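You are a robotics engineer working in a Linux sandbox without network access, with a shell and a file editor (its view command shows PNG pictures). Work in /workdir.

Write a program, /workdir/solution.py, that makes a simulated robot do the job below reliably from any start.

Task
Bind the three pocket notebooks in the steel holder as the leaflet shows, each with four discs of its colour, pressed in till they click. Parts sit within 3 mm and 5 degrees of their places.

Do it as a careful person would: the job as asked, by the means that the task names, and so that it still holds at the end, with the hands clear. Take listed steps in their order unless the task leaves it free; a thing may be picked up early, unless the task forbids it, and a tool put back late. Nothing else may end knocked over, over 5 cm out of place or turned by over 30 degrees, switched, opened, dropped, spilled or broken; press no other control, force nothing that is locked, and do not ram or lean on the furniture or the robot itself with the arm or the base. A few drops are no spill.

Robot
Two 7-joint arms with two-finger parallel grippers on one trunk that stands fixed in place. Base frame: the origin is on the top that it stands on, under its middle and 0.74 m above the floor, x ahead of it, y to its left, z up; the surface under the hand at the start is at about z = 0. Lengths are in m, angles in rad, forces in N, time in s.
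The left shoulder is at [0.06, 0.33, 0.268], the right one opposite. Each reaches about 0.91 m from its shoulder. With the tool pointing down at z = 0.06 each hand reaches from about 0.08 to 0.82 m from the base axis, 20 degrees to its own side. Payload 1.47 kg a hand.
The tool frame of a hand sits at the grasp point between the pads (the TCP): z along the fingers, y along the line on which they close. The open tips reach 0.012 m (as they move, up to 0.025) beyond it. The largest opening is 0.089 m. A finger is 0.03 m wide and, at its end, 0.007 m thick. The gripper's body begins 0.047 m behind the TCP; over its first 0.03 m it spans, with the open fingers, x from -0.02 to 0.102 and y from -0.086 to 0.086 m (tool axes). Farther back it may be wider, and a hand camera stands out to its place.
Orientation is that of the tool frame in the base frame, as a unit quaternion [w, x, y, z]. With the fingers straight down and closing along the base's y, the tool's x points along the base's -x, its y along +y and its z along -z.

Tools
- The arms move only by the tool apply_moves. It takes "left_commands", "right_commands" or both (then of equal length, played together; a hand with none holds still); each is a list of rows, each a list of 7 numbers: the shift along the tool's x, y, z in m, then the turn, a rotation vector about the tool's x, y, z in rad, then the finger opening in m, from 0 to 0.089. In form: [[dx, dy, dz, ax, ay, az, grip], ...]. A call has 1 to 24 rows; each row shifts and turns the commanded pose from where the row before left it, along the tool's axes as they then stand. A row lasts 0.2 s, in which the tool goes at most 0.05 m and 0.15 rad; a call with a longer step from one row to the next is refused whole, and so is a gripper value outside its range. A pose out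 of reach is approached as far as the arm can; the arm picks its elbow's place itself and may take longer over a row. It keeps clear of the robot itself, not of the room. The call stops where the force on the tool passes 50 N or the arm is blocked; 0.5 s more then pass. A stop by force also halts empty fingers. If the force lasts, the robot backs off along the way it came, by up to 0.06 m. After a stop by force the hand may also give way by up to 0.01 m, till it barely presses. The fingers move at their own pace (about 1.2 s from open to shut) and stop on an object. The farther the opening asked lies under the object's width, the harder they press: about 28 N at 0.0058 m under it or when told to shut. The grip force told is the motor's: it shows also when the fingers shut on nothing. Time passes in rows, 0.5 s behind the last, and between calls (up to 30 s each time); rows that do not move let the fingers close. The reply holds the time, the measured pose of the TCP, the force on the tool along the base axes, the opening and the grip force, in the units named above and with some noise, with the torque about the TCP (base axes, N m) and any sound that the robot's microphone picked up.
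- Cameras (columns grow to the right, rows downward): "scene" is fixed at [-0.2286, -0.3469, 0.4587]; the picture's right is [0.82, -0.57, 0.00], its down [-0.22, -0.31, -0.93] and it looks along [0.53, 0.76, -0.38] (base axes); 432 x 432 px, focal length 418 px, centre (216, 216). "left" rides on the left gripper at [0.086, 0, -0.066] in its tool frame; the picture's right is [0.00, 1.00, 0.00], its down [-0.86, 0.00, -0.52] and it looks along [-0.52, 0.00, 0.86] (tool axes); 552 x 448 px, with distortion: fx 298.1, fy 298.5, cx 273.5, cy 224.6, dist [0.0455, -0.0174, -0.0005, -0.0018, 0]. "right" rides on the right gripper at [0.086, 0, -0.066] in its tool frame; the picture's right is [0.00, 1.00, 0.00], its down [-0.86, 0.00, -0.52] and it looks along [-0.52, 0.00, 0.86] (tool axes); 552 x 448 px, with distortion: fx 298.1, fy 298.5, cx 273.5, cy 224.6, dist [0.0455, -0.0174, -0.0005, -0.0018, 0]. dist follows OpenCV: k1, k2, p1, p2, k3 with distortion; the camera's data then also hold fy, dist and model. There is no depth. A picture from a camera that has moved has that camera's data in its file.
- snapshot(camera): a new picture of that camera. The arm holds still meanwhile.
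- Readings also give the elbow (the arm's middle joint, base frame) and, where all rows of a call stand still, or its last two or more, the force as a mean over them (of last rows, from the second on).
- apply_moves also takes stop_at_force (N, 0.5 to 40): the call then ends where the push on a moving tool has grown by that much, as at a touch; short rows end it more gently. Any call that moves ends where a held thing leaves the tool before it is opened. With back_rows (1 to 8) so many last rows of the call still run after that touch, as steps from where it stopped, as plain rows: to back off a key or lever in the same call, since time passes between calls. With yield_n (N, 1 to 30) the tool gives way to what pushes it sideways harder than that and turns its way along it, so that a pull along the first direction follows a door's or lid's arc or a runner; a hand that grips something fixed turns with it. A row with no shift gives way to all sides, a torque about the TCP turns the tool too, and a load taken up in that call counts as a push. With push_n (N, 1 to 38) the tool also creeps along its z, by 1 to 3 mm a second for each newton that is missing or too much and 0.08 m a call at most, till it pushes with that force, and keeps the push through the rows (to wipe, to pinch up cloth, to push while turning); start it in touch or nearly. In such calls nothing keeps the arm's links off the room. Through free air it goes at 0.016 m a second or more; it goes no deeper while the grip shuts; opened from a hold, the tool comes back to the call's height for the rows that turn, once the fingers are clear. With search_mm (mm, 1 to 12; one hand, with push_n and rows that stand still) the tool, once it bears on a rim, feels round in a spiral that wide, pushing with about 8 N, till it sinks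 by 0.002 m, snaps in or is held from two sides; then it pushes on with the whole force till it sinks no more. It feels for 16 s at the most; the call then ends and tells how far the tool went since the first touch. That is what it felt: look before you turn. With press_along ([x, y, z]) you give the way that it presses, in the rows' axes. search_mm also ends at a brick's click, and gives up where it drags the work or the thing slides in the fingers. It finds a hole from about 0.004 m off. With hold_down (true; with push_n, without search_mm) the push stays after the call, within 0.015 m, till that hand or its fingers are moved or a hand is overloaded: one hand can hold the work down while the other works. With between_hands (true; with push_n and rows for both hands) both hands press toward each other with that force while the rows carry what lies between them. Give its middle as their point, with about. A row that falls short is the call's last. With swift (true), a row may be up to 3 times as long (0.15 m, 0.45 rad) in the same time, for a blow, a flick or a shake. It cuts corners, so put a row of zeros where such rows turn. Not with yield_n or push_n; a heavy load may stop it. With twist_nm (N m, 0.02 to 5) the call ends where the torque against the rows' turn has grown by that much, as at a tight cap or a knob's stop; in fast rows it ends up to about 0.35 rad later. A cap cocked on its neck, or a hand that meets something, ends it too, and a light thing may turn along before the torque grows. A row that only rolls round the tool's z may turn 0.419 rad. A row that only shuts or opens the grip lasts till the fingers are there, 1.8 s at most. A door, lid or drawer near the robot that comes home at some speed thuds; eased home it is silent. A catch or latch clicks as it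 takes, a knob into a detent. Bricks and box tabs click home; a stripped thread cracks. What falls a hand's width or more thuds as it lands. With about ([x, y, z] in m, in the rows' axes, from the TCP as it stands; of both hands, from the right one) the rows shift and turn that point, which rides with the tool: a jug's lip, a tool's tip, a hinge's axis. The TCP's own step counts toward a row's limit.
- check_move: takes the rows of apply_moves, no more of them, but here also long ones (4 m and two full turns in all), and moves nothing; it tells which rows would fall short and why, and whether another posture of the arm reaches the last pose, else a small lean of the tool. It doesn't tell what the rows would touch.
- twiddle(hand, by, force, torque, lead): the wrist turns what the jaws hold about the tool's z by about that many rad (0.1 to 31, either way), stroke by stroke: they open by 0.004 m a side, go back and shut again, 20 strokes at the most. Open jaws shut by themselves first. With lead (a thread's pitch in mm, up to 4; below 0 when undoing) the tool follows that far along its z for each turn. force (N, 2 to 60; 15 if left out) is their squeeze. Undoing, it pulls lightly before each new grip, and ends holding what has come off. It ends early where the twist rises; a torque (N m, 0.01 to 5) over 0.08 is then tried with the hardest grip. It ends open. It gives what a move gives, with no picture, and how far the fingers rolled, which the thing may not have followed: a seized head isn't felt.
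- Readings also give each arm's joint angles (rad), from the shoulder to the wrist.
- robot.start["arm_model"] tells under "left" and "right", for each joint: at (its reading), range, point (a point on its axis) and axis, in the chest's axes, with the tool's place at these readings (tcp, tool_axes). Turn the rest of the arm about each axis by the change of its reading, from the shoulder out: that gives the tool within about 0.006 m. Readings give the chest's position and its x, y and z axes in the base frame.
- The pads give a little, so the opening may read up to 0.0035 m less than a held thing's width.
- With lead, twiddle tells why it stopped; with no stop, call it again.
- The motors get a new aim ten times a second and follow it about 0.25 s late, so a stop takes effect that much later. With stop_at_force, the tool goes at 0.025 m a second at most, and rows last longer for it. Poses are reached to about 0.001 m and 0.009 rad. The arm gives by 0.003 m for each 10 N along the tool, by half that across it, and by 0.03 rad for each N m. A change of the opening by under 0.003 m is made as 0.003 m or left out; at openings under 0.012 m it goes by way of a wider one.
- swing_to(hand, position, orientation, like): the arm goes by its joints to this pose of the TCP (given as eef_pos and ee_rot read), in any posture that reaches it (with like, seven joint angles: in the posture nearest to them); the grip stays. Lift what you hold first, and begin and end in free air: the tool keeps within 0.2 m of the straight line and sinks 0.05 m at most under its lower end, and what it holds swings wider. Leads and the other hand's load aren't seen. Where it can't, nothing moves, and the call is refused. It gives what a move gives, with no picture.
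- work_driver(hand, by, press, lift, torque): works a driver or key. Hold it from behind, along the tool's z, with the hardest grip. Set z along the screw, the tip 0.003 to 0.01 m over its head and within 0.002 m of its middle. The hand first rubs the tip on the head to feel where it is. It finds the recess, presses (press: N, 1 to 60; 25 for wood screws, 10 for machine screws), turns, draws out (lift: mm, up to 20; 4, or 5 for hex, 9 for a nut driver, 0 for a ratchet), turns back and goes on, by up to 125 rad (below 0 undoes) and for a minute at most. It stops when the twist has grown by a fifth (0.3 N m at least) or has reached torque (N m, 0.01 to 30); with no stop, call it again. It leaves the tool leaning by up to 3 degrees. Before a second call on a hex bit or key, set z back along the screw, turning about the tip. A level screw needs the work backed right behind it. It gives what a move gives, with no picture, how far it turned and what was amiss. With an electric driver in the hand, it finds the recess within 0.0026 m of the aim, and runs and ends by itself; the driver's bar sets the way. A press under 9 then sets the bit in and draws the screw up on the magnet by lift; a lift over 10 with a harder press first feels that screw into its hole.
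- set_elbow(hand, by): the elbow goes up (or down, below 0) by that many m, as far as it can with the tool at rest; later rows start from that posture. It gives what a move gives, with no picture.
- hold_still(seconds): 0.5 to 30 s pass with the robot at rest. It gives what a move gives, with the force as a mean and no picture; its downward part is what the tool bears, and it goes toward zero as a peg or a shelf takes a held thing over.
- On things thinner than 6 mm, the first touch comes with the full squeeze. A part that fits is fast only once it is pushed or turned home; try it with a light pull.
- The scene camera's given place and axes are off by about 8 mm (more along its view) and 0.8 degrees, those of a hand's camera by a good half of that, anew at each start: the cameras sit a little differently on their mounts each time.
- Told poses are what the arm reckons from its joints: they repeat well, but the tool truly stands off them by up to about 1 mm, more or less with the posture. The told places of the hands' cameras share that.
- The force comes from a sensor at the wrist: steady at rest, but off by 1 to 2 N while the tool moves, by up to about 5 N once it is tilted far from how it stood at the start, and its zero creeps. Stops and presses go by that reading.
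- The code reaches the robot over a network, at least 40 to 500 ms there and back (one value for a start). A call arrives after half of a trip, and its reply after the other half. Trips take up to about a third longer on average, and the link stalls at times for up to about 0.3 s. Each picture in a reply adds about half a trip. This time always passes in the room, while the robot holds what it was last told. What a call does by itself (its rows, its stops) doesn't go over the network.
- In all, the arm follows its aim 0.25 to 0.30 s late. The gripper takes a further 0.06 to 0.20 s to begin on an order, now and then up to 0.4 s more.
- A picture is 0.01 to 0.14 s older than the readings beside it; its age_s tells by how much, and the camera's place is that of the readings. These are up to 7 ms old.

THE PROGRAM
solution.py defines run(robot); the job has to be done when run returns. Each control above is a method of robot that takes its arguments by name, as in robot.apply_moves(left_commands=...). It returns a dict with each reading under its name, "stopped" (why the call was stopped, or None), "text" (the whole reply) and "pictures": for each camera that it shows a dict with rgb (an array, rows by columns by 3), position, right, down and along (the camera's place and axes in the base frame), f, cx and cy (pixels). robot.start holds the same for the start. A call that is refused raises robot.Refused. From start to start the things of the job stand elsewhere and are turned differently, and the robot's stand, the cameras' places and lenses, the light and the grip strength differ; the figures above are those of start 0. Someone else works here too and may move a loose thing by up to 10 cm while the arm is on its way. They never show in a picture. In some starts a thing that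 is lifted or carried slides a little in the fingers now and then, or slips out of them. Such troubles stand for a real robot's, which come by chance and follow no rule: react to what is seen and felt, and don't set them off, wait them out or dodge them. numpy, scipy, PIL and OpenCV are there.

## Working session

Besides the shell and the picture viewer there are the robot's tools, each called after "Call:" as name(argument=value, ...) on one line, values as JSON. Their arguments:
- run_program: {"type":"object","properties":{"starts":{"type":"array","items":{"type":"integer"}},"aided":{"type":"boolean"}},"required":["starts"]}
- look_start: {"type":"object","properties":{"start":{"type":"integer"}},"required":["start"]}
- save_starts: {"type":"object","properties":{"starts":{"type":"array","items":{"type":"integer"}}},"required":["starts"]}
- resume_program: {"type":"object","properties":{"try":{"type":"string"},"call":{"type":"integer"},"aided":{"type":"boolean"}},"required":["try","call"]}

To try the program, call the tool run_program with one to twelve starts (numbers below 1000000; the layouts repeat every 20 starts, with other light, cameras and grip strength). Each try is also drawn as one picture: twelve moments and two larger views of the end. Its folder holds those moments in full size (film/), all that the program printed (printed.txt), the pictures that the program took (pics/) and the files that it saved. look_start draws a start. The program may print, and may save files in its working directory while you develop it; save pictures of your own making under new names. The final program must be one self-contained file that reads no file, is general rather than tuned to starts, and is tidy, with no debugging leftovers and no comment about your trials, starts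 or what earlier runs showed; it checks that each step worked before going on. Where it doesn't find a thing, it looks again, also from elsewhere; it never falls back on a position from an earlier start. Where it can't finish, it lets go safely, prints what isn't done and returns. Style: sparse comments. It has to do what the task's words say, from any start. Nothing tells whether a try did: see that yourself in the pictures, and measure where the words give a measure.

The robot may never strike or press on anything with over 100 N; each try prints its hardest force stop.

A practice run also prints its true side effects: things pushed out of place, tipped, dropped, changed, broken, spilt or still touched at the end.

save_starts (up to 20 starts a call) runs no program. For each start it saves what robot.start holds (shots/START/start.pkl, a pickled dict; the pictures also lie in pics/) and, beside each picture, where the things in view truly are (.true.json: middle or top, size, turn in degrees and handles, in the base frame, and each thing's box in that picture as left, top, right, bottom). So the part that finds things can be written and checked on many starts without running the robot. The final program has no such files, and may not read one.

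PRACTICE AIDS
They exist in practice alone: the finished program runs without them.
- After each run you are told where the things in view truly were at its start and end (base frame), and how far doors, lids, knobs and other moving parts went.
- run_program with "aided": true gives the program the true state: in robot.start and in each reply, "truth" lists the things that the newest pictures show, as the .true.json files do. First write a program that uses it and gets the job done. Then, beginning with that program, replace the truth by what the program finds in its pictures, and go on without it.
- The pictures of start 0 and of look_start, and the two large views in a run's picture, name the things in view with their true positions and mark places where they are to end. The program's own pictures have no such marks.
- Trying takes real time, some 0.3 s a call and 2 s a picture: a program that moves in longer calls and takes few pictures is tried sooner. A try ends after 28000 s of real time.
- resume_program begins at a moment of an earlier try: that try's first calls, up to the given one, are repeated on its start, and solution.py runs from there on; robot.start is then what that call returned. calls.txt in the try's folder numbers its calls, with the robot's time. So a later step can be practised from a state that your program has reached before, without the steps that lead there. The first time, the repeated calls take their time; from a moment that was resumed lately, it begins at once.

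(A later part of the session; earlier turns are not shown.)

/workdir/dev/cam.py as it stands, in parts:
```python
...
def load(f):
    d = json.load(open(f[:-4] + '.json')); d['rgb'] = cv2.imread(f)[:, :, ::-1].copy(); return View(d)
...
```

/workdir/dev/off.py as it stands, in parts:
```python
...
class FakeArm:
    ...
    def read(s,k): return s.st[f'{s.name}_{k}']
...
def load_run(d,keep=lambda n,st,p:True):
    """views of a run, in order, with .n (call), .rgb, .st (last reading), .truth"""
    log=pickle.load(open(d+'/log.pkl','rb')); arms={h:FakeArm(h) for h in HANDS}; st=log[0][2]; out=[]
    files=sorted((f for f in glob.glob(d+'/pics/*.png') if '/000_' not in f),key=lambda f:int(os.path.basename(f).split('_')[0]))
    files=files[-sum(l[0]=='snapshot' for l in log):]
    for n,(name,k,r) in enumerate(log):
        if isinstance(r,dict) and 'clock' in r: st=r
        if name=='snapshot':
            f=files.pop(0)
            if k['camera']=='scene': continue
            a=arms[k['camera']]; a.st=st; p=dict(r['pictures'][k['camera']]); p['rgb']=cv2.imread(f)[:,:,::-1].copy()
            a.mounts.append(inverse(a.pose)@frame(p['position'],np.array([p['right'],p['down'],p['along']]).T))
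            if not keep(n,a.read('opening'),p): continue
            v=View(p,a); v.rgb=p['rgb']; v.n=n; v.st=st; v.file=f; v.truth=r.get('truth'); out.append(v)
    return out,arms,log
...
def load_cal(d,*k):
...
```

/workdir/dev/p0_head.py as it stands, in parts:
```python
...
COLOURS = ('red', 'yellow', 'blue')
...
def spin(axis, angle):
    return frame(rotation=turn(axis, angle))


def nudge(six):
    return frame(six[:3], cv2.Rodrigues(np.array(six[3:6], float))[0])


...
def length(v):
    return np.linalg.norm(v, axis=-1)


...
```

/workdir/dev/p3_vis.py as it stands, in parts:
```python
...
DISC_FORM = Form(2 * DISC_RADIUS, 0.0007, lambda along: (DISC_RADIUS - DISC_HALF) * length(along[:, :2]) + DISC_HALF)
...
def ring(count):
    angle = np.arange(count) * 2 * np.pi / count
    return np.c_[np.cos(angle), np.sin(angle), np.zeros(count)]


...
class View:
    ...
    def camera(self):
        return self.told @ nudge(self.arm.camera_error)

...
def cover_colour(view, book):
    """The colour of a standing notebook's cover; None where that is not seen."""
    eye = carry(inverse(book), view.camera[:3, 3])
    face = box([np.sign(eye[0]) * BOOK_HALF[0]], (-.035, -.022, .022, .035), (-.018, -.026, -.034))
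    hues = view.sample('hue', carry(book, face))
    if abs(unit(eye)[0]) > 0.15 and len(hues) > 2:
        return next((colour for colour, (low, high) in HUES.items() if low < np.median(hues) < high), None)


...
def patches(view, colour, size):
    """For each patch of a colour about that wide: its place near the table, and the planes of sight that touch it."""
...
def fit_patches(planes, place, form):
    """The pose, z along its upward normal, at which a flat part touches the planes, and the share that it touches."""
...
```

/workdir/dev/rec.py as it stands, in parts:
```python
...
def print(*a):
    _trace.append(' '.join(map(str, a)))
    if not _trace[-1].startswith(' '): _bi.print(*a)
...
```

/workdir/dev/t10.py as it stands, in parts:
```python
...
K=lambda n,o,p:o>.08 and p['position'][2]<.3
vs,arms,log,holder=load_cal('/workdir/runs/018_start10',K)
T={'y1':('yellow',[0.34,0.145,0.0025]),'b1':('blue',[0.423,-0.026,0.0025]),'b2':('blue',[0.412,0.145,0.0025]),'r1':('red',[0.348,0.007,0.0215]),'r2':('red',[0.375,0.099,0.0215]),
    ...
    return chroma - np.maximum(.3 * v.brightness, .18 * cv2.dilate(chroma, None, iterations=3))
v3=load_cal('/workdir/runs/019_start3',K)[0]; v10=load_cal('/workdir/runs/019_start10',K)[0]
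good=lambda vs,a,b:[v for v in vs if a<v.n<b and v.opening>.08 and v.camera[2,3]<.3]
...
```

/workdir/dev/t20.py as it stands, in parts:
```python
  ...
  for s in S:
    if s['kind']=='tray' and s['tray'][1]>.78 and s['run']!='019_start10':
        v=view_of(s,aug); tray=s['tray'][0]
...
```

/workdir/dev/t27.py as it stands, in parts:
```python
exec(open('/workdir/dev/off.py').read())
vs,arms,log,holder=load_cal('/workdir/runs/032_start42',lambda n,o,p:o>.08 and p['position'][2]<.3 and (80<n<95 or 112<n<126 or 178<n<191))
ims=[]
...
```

```bash
cd /workdir/dev; cat > t28.py <<'EOF'
exec(open('/workdir/dev/off.py').read())
D=[]
for r in ('018_start10','019_start3','019_start10','027_start32','027_start40','029_start41','032_start42'):
    vs=load_cal('/workdir/runs/'+r,lambda n,o,p:o>.08 and p['position'][2]<.3)[0]; G={}
    for v in vs:
        for c in COLOURS:
            for at,pl in patches(v,c,.028):
                t=[t for t in v.truth if 'centre' in t and length((at-t['centre'])[:2])<.014 and t['centre'][2]<.04 and max(t['size'])<.06]
                if t and length(v.camera[:3,3]-at)<.29: G.setdefault((t[0]['name'],c,tuple(t[0]['centre']),t[0].get('tilt')),[]).append((v.camera[:3,3],at,pl))
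    for k,g in G.items():
        n=0
        for i in range(0,len(g)-2,2):
            if np.ptp([x[0] for x in g[i:i+3]],axis=0).max()>.1 and n<3: D.append((r,k,g[i][1],[x[2] for x in g[i:i+3]])); n+=1
    del vs
pickle.dump(D,open('/workdir/tmp/stray.pkl','wb')); print(len(D))
EOF
python3 t28.py; cat > t29.py <<'EOF'
exec(open('/workdir/dev/off.py').read())
D=pickle.load(open('/workdir/tmp/stray.pkl','rb'))
def new(outlines, place, form, w):
    planes=np.array(outlines)
    def errors(x):
        pose, fringe, offsets = nudge(x), x[6], x[7:].reshape(-1, 1, 2)
        gaps = planes[..., :3] @ pose[:3, 3] - planes[..., 3] + form.reach(planes[..., :3].reshape(-1,3) @ pose[:3, :3]).reshape(len(planes),-1)
        return (gaps / form.slack + fringe + (planes[..., :2] * offsets).sum(2)).ravel()
    turns = np.r_[np.outer(np.arange(-2, 2) * np.pi / 4, Z), 1.1 * ring(6)]
    rest=np.zeros(1+2*len(planes))
    x = min((least_squares(lambda x: np.r_[2 * errors(x), x[3:5], x[6], np.repeat(.3*x[7:],w)], np.r_[place, start, rest], loss='cauchy',
                           x_scale=np.r_[1, 1, 1, 50, 50, 50, rest+1000], max_nfev=60) for start in turns), key=lambda f: f.cost).x
    pose = nudge(x)
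    return pose if pose[2, 2] > 0 else pose @ spin(0, np.pi), (abs(errors(x)) < 1).mean() * (-1.1 < x[6] < 2.2), abs(x[7:]).max()
R={}
for r,(name,c,p,tilt),at,o in D:
    kind=name[:6]+('' if name[:4]!='bind' else ' flat' if 80<tilt<100 and p[2]<.0235 and abs(p[2]-.014)>.001 else ' standing')
    row=[]
    for P,sh,m in (fit_patches(np.concatenate(o),at,DISC_FORM)+(0,),new(o,at,DISC_FORM,20),new(o,at,DISC_FORM,80)):
        row+=[length((P[:3,3]-p)[:2])*1e3,(P[2,3]-p[2])*1e3,np.degrees(np.arccos(P[2,2])),sh,m]
    R.setdefault((kind,c),[]).append(row)
for k in sorted(R):
    a=np.array(R[k]); print(k,len(a)); print(np.percentile(a,[0,10,50,90,100] if len(a)>9 else [0,50,100],axis=0).round(2))
EOF
time python3 t29.py
```

```text
61
('bindin flat', 'blue') 15
[[ 0.31 -1.71  0.43  0.55  0.    0.16 -1.89  0.49  0.82  0.41  0.19 -2.06  0.48  0.82  0.37]
 [ 0.48 -0.6   0.78  0.61  0.    0.35 -0.25  0.65  0.85  0.51  0.35 -0.29  0.69  0.85  0.47]
 [ 0.69  0.7   1.94  0.9   0.    0.61  0.51  1.43  1.    0.8   0.6   0.48  1.48  1.    0.71]
 [ 1.51  1.89  2.97  0.98  0.    1.52  1.6   2.97  1.    2.33  1.5   1.68  2.97  1.    2.03]
 [ 2.02  3.78  4.98  1.    0.    1.62  2.82  3.11  1.    3.13  1.62  2.8   3.12  1.    2.8 ]]
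('bindin flat', 'red') 6
[[ 0.17 -1.16  0.6   0.81  0.    0.28 -0.72  0.41  0.85  0.42  0.3  -0.86  0.69  0.84  0.36]
 [ 0.72  0.05  1.55  0.88  0.    0.75  0.42  3.19  0.92  0.71  0.75  0.31  2.56  0.92  0.61]
 [ 1.36  1.62  6.33  0.92  0.    1.36  1.81  6.15  0.94  1.01  1.36  1.7   6.17  0.94  0.87]]
('bindin flat', 'yellow') 7
[[ 0.05 -1.65  1.35  0.48  0.    0.03 -1.34  1.04  0.51  0.08  0.04 -1.56  1.13  0.48  0.04]
 [ 0.59  0.31  1.8   0.88  0.    0.74  0.49  1.85  0.89  0.5   0.6   0.28  1.86  0.89  0.31]
 [ 1.09  1.33  8.73  1.    0.    1.07  1.64  7.52  1.    0.87  1.09  1.5   7.91  1.    0.69]]
('bindin standing', 'blue') 18
[[ 0.3  -1.42 85.31  0.67  0.    0.29 -2.1  85.24  0.84  0.4   0.32 -1.79 85.23  0.82  0.26]
 [ 0.33 -0.15 85.59  0.78  0.    0.38 -0.19 85.95  0.87  0.49  0.4   0.12 86.21  0.88  0.36]
 [ 0.75  0.62 87.97  0.85  0.    0.82  0.33 87.58  0.93  0.79  0.78  0.69 87.53  0.94  0.67]
 [ 1.3   1.28 89.42  0.94  0.    1.27  0.96 88.87  0.97  1.23  1.24  1.35 88.97  0.97  0.96]
 [ 1.39  3.34 89.74  0.96  0.    1.38  2.58 89.65  0.99  2.41  1.36  3.3  89.93  0.99  1.69]]
('bindin standing', 'red') 5
[[ 0.2  -1.64 80.34  0.72  0.    0.33 -2.04 79.07  0.75  0.28  0.3  -2.   79.17  0.75  0.24]
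 [ 0.45  0.04 82.42  0.77  0.    0.49  0.27 80.45  0.79  0.93  0.56  0.43 80.37  0.81  0.69]
 [ 1.05  0.55 87.84  0.83  0.    1.28  0.62 87.18  0.95  1.75  1.25  0.56 87.19  0.95  1.04]]
('bindin standing', 'yellow') 7
[[ 0.56 -1.04 61.46  0.    0.    0.39 -1.02 61.82  0.    0.69  0.5  -1.15 61.61  0.    0.15]
 [ 1.35  0.07 85.17  0.72  0.    0.85  0.22 85.37  0.76  0.93  1.32  0.2  85.27  0.76  0.49]
 [ 3.55  1.05 88.06  0.82  0.    3.42  0.69 87.06  0.86  1.37  3.43  0.69 87.29  0.86  1.06]]
('brass ', 'yellow') 2
[[ 0.68  0.45  4.15  0.    0.    0.74 -0.03  1.54  0.    0.62  0.71 -0.01  1.09  0.    0.48]
 [ 0.71  0.48  4.89  0.    0.    0.78  0.41  1.6   0.    0.72  0.77  0.36  1.66  0.    0.59]
 [ 0.74  0.51  5.63  0.    0.    0.83  0.85  1.66  0.    0.82  0.84  0.72  2.23  0.    0.71]]
('uretha', 'red') 1
[[ 2.35  4.04 39.73  0.    0.    1.98  4.7  37.46  0.    2.81  1.86  4.4  36.42  0.    1.79]
 [ 2.35  4.04 39.73  0.    0.    1.98  4.7  37.46  0.    2.81  1.86  4.4  36.42  0.    1.79]
 [ 2.35  4.04 39.73  0.    0.    1.98  4.7  37.46  0.    2.81  1.86  4.4  36.42  0.    1.79]]
real	0m29.952s
user	0m29.894s
sys	0m0.018s
```

```bash
cd /workdir/dev; ls; wc -l p*.py; cat mk.sh
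```

```text
F.pkl
G6.pkl
G6lin.pkl
base.py
cam.py
ed.py
fing.py
finglin.py
geo.py
geolin.py
lay.py
layouts.pkl
mk.sh
mkset.py
mont.py
off.py
old
p0_head.py
p1_kin.py
p2_arm.py
p3_vis.py
p4_table.py
p5_job.py
pic.py
rec.py
t1.py
t10.py
t11.py
t12.py
t13.py
t14.py
t15.py
t16.py
t17.py
t18.py
t19.py
t2.py
t20.py
t21.py
t22.py
t23.py
t24.py
t25.py
t26.py
t27.py
t28.py
t29.py
t3.py
t4.py
t5.py
t6.py
t7.py
t8.py
t9.py
t_kin.py
t_vis.py
x_books.py
x_drop.py
x_dropb.py
x_fetch.py
x_probe.py
x_rest.py
x_side.py
x_survey.py
zoom.py
   93 p0_head.py
   88 p1_kin.py
  201 p2_arm.py
  409 p3_vis.py
  264 p4_table.py
  396 p5_job.py
    6 pic.py
 1457 total
#!/bin/bash
# mk.sh [extra.py] -> dev build; mk.sh rel -> clean build
cd /workdir/dev
if [ "$1" = rel ]; then cat p[0-9]_*.py | grep -v '  #dev$' | sed 's/#rel //' > ../solution.py
else cat p[0-9]_*.py "$@" rec.py > ../solution.py; fi
python3 -c "import ast;ast.parse(open('../solution.py').read())"
```

```bash
cd /workdir/dev; cat p0_head.py p1_kin.py p2_arm.py
```

```text
"""Stands three notebooks in the steel holder and presses four discs of its colour into each."""
import itertools
from collections import namedtuple
from contextlib import suppress

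import cv2
import numpy as np
from scipy import ndimage
from scipy.optimize import least_squares, linear_sum_assignment
from scipy.spatial.transform import Rotation

HANDS = ('left', 'right')
COLOURS = ('red', 'yellow', 'blue')
X, Y, Z = np.eye(3)


class Trouble(Exception):
    """A step did not work."""


class NoWay(Trouble):
    """The arm cannot get there."""


# ---------------------------------------------------------------- frames

def frame(position=(0, 0, 0), rotation=np.eye(3)):
    T = np.eye(4)
    T[:3, :3], T[:3, 3] = rotation, position
    return T


def turn(axis, angle):
    angle = np.asarray(angle, float)
    i, j = (axis + 1) % 3, (axis + 2) % 3
    R = np.zeros(angle.shape + (3, 3))
    R[..., axis, axis] = 1
    R[..., i, i] = R[..., j, j] = np.cos(angle)
    R[..., j, i] = np.sin(angle)
    R[..., i, j] = -R[..., j, i]
    return R


def shift(x=0.0, y=0.0, z=0.0):
    return frame((x, y, z))


def spin(axis, angle):
    return frame(rotation=turn(axis, angle))


def nudge(six):
    return frame(six[:3], cv2.Rodrigues(np.array(six[3:6], float))[0])


def inverse(T):
    return frame(-T[:3, :3].T @ T[:3, 3], T[:3, :3].T)


def carry(T, points):
    return np.asarray(points, float) @ T[:3, :3].T + T[:3, 3]


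def rotvec(R):
    return Rotation.from_matrix(R[:3, :3]).as_rotvec()


def length(v):
    return np.linalg.norm(v, axis=-1)


def unit(v):
    return v / np.maximum(length(v), 1e-12)[..., None]


def heading(T):
    return np.arctan2(T[1, 0], T[0, 0])


def box(x, y, z):
    return np.array(list(itertools.product(x, y, z)), float)


def facing(pose, reference):
    """The pose, or its half turn, whichever is turned more like the reference."""
    return pose if pose[:3, 0] @ reference[:3, 0] >= 0 else pose @ spin(2, np.pi)


def downward(yaw, lean=0.0):
    """Tool axes with the fingers down and the camera facing along yaw; lean steepens its view."""
    return turn(2, yaw) @ turn(1, np.pi + lean)


# ---------------------------------------------------------------- kinematics

UPPER_ARM = np.array([0.0525, 0, 0.293])
FOREARM = np.array([-0.0775, 0, 0.3425])
WRIST_TO_TCP = np.array([-0.076, 0, 0.247])
OPEN = 0.089

# Balls (x, y, z, radius) that cover the links, in the axes of shoulder, elbow, wrist and tool.
UPPER_BALLS = np.array([[0, 0, 0, .105], [0, 0, .10, .085], [0, 0, .20, .06]])
FORE_BALLS = np.array([[0, 0, 0, .10], [-.0775, 0, .08, .085], [-.0775, 0, .17, .05], [-.0775, 0, .26, .06]])
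WRIST_BALLS = np.array([[0, 0, 0, .075], [-.076, 0, .01, .055], [-.076, 0, .07, .05]])
TOOL_BALLS = np.array([[0, 0, -.14, .064], [-.008, 0, -.095, .064], [.097, 0, -.083, .03], [.06, 0, -.11, .025],
                       [0, .049, -.035, .034], [0, -.049, -.035, .034]])
RADII = np.concatenate([b[:, 3] for b in (UPPER_BALLS, FORE_BALLS, WRIST_BALLS, TOOL_BALLS)])
TOOL = slice(-len(TOOL_BALLS), None)
POLE = np.array([[-.35 * z, 0, .08 + z, .05] for z in np.arange(0, .7, .06)])


def tip_reach(opening):
    return np.interp(opening, [0, 0.012, 0.03, 0.06, OPEN], [0.0232, 0.0235, 0.0232, 0.0195, 0.0107])


def hand_balls(opening):
    """A closer cover of the hand, for work among the things on the table."""
    tip, y, wide = tip_reach(opening), opening / 2, (-.0145, -.007, 0, .008, .0164)
    finger = np.r_[box(wide, (y, y + .007), tip - np.arange(0, .041, .008)),
                   box((-.008, .008), [y + .014], tip - np.arange(.018, .04, .007)),
                   np.linspace(box(wide, [y + .02], [tip - .04]), box(wide, [.064 + y / 2], [-.05]), 6).reshape(-1, 3)]
    points = np.r_[finger, finger * [1, -1, 1], box(np.linspace(-.025, .102, 9), (-.02, 0, .02), [-.047])]
    return np.r_[np.c_[points, np.zeros(len(points))], TOOL_BALLS[:4] - [0, 0, 0, .005]]


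def hands_apart(T, opening, other_T, other_opening):
    a, b = hand_balls(opening), hand_balls(other_opening)
    return (length(carry(T, a[:, None, :3]) - carry(other_T, b[:, :3])) - a[:, 3:] - b[:, 3]).min()


class Kinematics:
    def __init__(self, model, chest):
        self.shoulder = np.add(model['point'][0], chest)
        self.low, self.high = np.array(model['range']).T
        self.low[[2, 4]], self.high[[2, 4]] = (-1.8, -2.0), (1.8, 2.0)
        self.sign = np.ones(7)
        self.sign[::2] = np.sign(model['axis'][0][2])

    def links(self, q):
        q = np.atleast_2d(q) * self.sign
        upper = turn(2, q[:, 0]) @ turn(1, q[:, 1]) @ turn(2, q[:, 2])
        fore = upper @ turn(1, q[:, 3])
        hand = fore @ turn(2, q[:, 4]) @ turn(1, q[:, 5])
        elbow = self.shoulder + upper @ UPPER_ARM
        wrist = elbow + fore @ FOREARM
        return ((self.shoulder[None], upper), (elbow, fore), (wrist, hand),
                (wrist + hand @ WRIST_TO_TCP, hand @ turn(2, q[:, 6] + np.pi)))

    def tool(self, q):
        position, axes = self.links(q)[-1]
        return frame(position[0], axes[0])

    def balls(self, q):
        shapes = (UPPER_BALLS, FORE_BALLS, WRIST_BALLS, TOOL_BALLS)
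        return np.concatenate([p[:, None] + shape[:, :3] @ R.transpose(0, 2, 1)
                               for (p, R), shape in zip(self.links(q), shapes)], axis=1)

    def postures(self, T):
        """Closed-form joint angles for a tool pose, sampled over the last joint."""
        seen = T[:3, :3].T @ (T[:3, 3] - self.shoulder)
        steps = np.r_[0.01, 0.02, 0.04, 0.07, np.arange(0.1, 1.6, 0.06)]
        steps = np.r_[0, steps, -steps]
        q7 = np.tile(np.r_[steps, steps + np.pi] - np.arctan2(seen[1], seen[0]), 2)
        branch = np.repeat([1, -1], len(q7) // 2)
        hand = T[:3, :3] @ turn(2, -q7 - np.pi)
        d = (T[:3, 3] - self.shoulder) @ hand - WRIST_TO_TCP
        a, b = length(UPPER_ARM), length(FOREARM)
        bend = ((d ** 2).sum(1) - a * a - b * b) / (2 * a * b)
        q4 = np.arctan2(*UPPER_ARM[::2]) - np.arctan2(*FOREARM[::2]) + np.arccos(bend.clip(-1, 0.9999))
        e = turn(1, -q4) @ UPPER_ARM + FOREARM
        sine = -d[:, 1] / e[:, 0]
        q5 = np.arctan2(sine, branch * np.sqrt((1 - sine ** 2).clip(0)))
        q6 = np.arctan2(e[:, 0] * np.cos(q5), e[:, 2]) - np.arctan2(d[:, 0], d[:, 2])
        R = hand @ turn(1, -q6) @ turn(2, -q5) @ turn(1, -q4)
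        q = np.c_[np.arctan2(R[:, 1, 2], R[:, 0, 2]), np.arccos(R[:, 2, 2].clip(-1, 1)),
                  np.arctan2(R[:, 2, 1], -R[:, 2, 0]), q4, q5, q6, q7][(abs(bend) < 0.995) & (abs(sine) < 1)]
        q = np.r_[q, q * [1, -1, 1, 1, 1, 1, 1] + [np.pi, 0, np.pi, 0, 0, 0, 0]] * self.sign
        q = (q + np.pi) % (2 * np.pi) - np.pi
        return q[((q > self.low + 0.04) & (q < self.high - 0.04)).all(1)]


# ---------------------------------------------------------------- motion

CRUISE = 0.118
NO_LOAD = np.zeros((0, 4))
STILL = [np.zeros(6)]


class Arm:
    def __init__(self, job, name):
        self.job, self.name = job, name
        start = job.robot.start
        self.kin = Kinematics(start['arm_model'][name], start['chest position'])
        self.aim = self.pose
        self.grip = min(self.read('opening'), OPEN)
        self.load, self.source = NO_LOAD, None
        self.mounts, self.shunned = [], []
        self.camera_error = np.zeros(6)
        self.calibrated = False
        self.rest = None
        self.stays = True

    def read(self, key):
        return self.job.state[f'{self.name}_{key}']

    @property
    def pose(self):
        return frame(self.read('eef_pos'), Rotation.from_quat(np.roll(self.read('ee_rot'), -1)).as_matrix())

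    @property
    def joints(self):
        return np.array(self.read('joint angles'))

    @property
    def other(self):
        return next(arm for arm in self.job.arms if arm is not self)

    @property
    def expected(self):
        """The posture that the other arm has to reckon with."""
        return self.joints if self.stays else self.rest

    @property
    def mount(self):
        mean = np.mean(self.mounts, axis=0)
        u, _, v = np.linalg.svd(mean[:3, :3])
        return frame(mean[:3, 3], u @ v)

    def look(self):
        picture = self.job.call('snapshot', camera=self.name)['pictures'][self.name]
        axes = np.array([picture['right'], picture['down'], picture['along']], float).T
        self.mounts.append(inverse(self.pose) @ frame(picture['position'], axes))
        return View(picture, self)

    def clearance(self, q):
        """Least gap, for each posture, to the robot itself, the leaflets and the things on the table."""
        balls = self.kin.balls(q)

        def gap(part, others):
            apart = length(balls[:, part, None] - others[..., :3]) - others[..., 3]
            return apart.min(2) - RADII[part]

        columns = np.array([[*arm.kin.shoulder[:2], z, 0.055] for arm in self.job.arms for z in np.arange(.03, .3, .03)])
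        fixed = np.r_[POLE, np.c_[self.other.kin.balls(self.other.expected)[0], RADII + 0.012]]
        upper = np.concatenate([balls[:, None, :3], np.full((len(balls), 1, 3, 1), 0.055)], axis=3)
        x, y, z = np.moveaxis(balls, 2, 0)
        leaflet = np.maximum(0.89 * (self.job.leaflet_foot(y) + 0.5 * z - x), z - 0.27) - RADII
        return np.c_[gap(TOOL, columns), gap(slice(8, None), upper), gap(slice(1, None), fixed), leaflet,
                     (z - RADII)[:, 1:8] - 0.11, x - RADII + 0.36, self.job.back + 0.28 - x - RADII,
                     self.job.room[1] - y - RADII, y - RADII - self.job.room[0],
                     0.12 * (3.7 - np.atleast_2d(q) @ [0, 0, 0, 1, 0, -1, 0])].min(1)

    def strain(self, q):
        margin = np.minimum(q - self.kin.low, self.kin.high - q)
        margin[:, 3] = 2 * np.minimum(margin[:, 3], (q[:, 3] - 0.5) / 2)
        swivel = self.kin.links(q)[1][1][:, 2, 1]
        gap = self.clearance(q)
        cost = 20 * ((0.35 - margin).clip(0) ** 2).sum(1) + 1.5 * swivel ** 2 + 2 * (1 - gap / 0.03).clip(0) ** 2
        cost += 0.1 * q[:, 2] ** 2 + (abs(q[:, [0, 1, 4]]) - 1.4).clip(0).sum(1)
        cost += sum(6 * (1 - abs(q - refused).max(1) / 0.6).clip(0) for refused in self.shunned)
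        return np.where(gap > 0, cost, np.inf)

    def plan(self, poses, near=None):
        """Cost and postures for going straight through nearby poses."""
        total, paths = None, None
        for T in poses:
            q = self.kin.postures(T)
            cost = self.strain(q) / len(poses) if len(q) else np.zeros(0)
            q, cost = q[np.isfinite(cost)], cost[np.isfinite(cost)]
            if not len(q):
                return np.inf, None
            if total is None:
                total, paths = cost + (0 if near is None else 0.06 * length(q - near)), q[:, None]
                continue
            step = abs(paths[:, None, -1] - q).max(2)
            table = total[:, None] + np.where(step < 0.9, step ** 2, np.inf)
            total = table.min(0) + cost
            paths = np.concatenate([paths[table.argmin(0)], q[:, None]], axis=1)
        return total.min(), paths[total.argmin()]

    def commands(self, rows):
        return {f'{self.name}_commands': [[*map(float, row), float(self.grip)] for row in rows]}

    def rows_to(self, T, step):
        change = inverse(self.aim) @ T
        twist = rotvec(change)
        n = int(max(length(change[:3, 3]) / step, length(twist) / 0.1)) + 1
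        return [np.r_[change[:3, 3] @ cv2.Rodrigues(twist * i / n)[0], twist] / n for i in range(n)]

    def note(self, reply, T):
        """Keeps track of the commanded pose and of the load; tells whether the move ran to its end."""
        short = length(self.pose[:3, 3] - T[:3, 3]) > 0.004 + 0.001 * length(self.read('force'))
        self.aim = self.pose if reply['stopped'] or short else T
        if len(self.load) and self.read('opening') < 0.0025:
            self.load, self.job.lost_at = NO_LOAD, self.pose[:2, 3]
            raise Trouble(f'the {self.name} hand lost its part')
        return not (reply['stopped'] or short)

    def line(self, T, step=0.025, settle=0, **guards):
        rows = self.rows_to(T, step) + STILL * settle
        for i in range(0, len(rows), 24):
            reply = self.job.call('apply_moves', **self.commands(rows[i:i + 24]), **guards)
            if reply['stopped']:
                break
        return self.note(reply, T)

    def go(self, T, step=0.025, settle=0, **guards):
        if not self.line(T, step, settle, **guards):
            raise Trouble(f'the {self.name} hand was held up: {self.job.state["stopped"]}')

    def reaches(self, T):
        return 'short' not in self.job.call('check_move', **self.commands(self.rows_to(T, 0.02)))['text']

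        if opening != self.grip:
            self.grip, self.load = opening, NO_LOAD
            self.line(self.aim, settle=1)
        return self.read('opening')

    def lowest(self, q):
        position, axes = self.kin.links(q)[-1]
        balls = np.r_[hand_balls(self.read('opening')), self.load]
        return position[:, 2] + (axes[:, 2] @ balls[:, :3].T - balls[:, 3]).min(1)

    def route(self, goal, direct):
        start, random = self.joints, self.job.random
        gap = min(0.01, self.clearance([start, goal]).min() - 0.002)
        floor = min(CRUISE - 0.01, self.lowest([start, goal]).min() - 0.003)

        def passable(a, b):
            q = np.linspace(a, b, int(abs(b - a).max() / 0.06) + 3)
            return self.clearance(q).min() > gap and self.lowest(q).min() > floor

        if direct and passable(start, goal):
            return [goal]
        for spread in np.repeat([0.08, 0.15, 0.25, 0.4, 0.5], 60):
            stages = np.linspace(start, goal, random.integers(3, 6))
            stages[1:-1] += random.normal(0, spread, 7)
            stages[1:-1] = stages[1:-1].clip(self.kin.low + 0.1, self.kin.high - 0.1)
            if all(map(passable, stages, stages[1:])):
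                return stages[1:]
        raise NoWay(f'the {self.name} arm finds no clear way')

    def swing(self, q, splits=3):
        path = self.kin.links(np.linspace(self.joints, q, 11))[-1][0]
        astray = length(path - np.linspace(path[0], path[-1], 11)).max() > 0.15
        if splits and (astray or path[:, 2].min() < min(path[0, 2], path[-1, 2]) - 0.035):
            return self.swing((self.joints + q) / 2, splits - 1) and self.swing(q, splits - 1)
        T = self.kin.tool(q)
        reply = self.job.call('swing_to', hand=self.name, position=T[:3, 3].tolist(), like=q.tolist(),
                              orientation=np.roll(Rotation.from_matrix(T[:3, :3]).as_quat(), 1).tolist())
        if not self.note(reply, T) and reply['stopped']:
            raise Trouble(reply['stopped'])
        return abs(self.joints - q).max() < 0.3

    def rise(self):
        missing = CRUISE - self.lowest(self.joints)[0]
        if missing > 0.004:
            self.line(shift(z=missing) @ self.aim)

    def park(self):
        if length(self.pose[:3, 3] - self.kin.tool(self.rest)[:3, 3]) > 0.01:
            stays, self.other.stays = self.other.stays, True
            try:
                self.travel(self.rest)
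            finally:
                self.other.stays = stays

    def travel(self, goal):
        if not self.other.stays:
            self.other.park()
        self.rise()
        for attempt in range(3):
            try:
                all(self.swing(q) for q in self.route(goal, direct=not attempt))
            except self.job.robot.Refused:
                continue
            if abs(self.aim - self.kin.tool(goal)).max() < 0.01:
                return
        raise NoWay(f'the {self.name} arm is refused its way')
```

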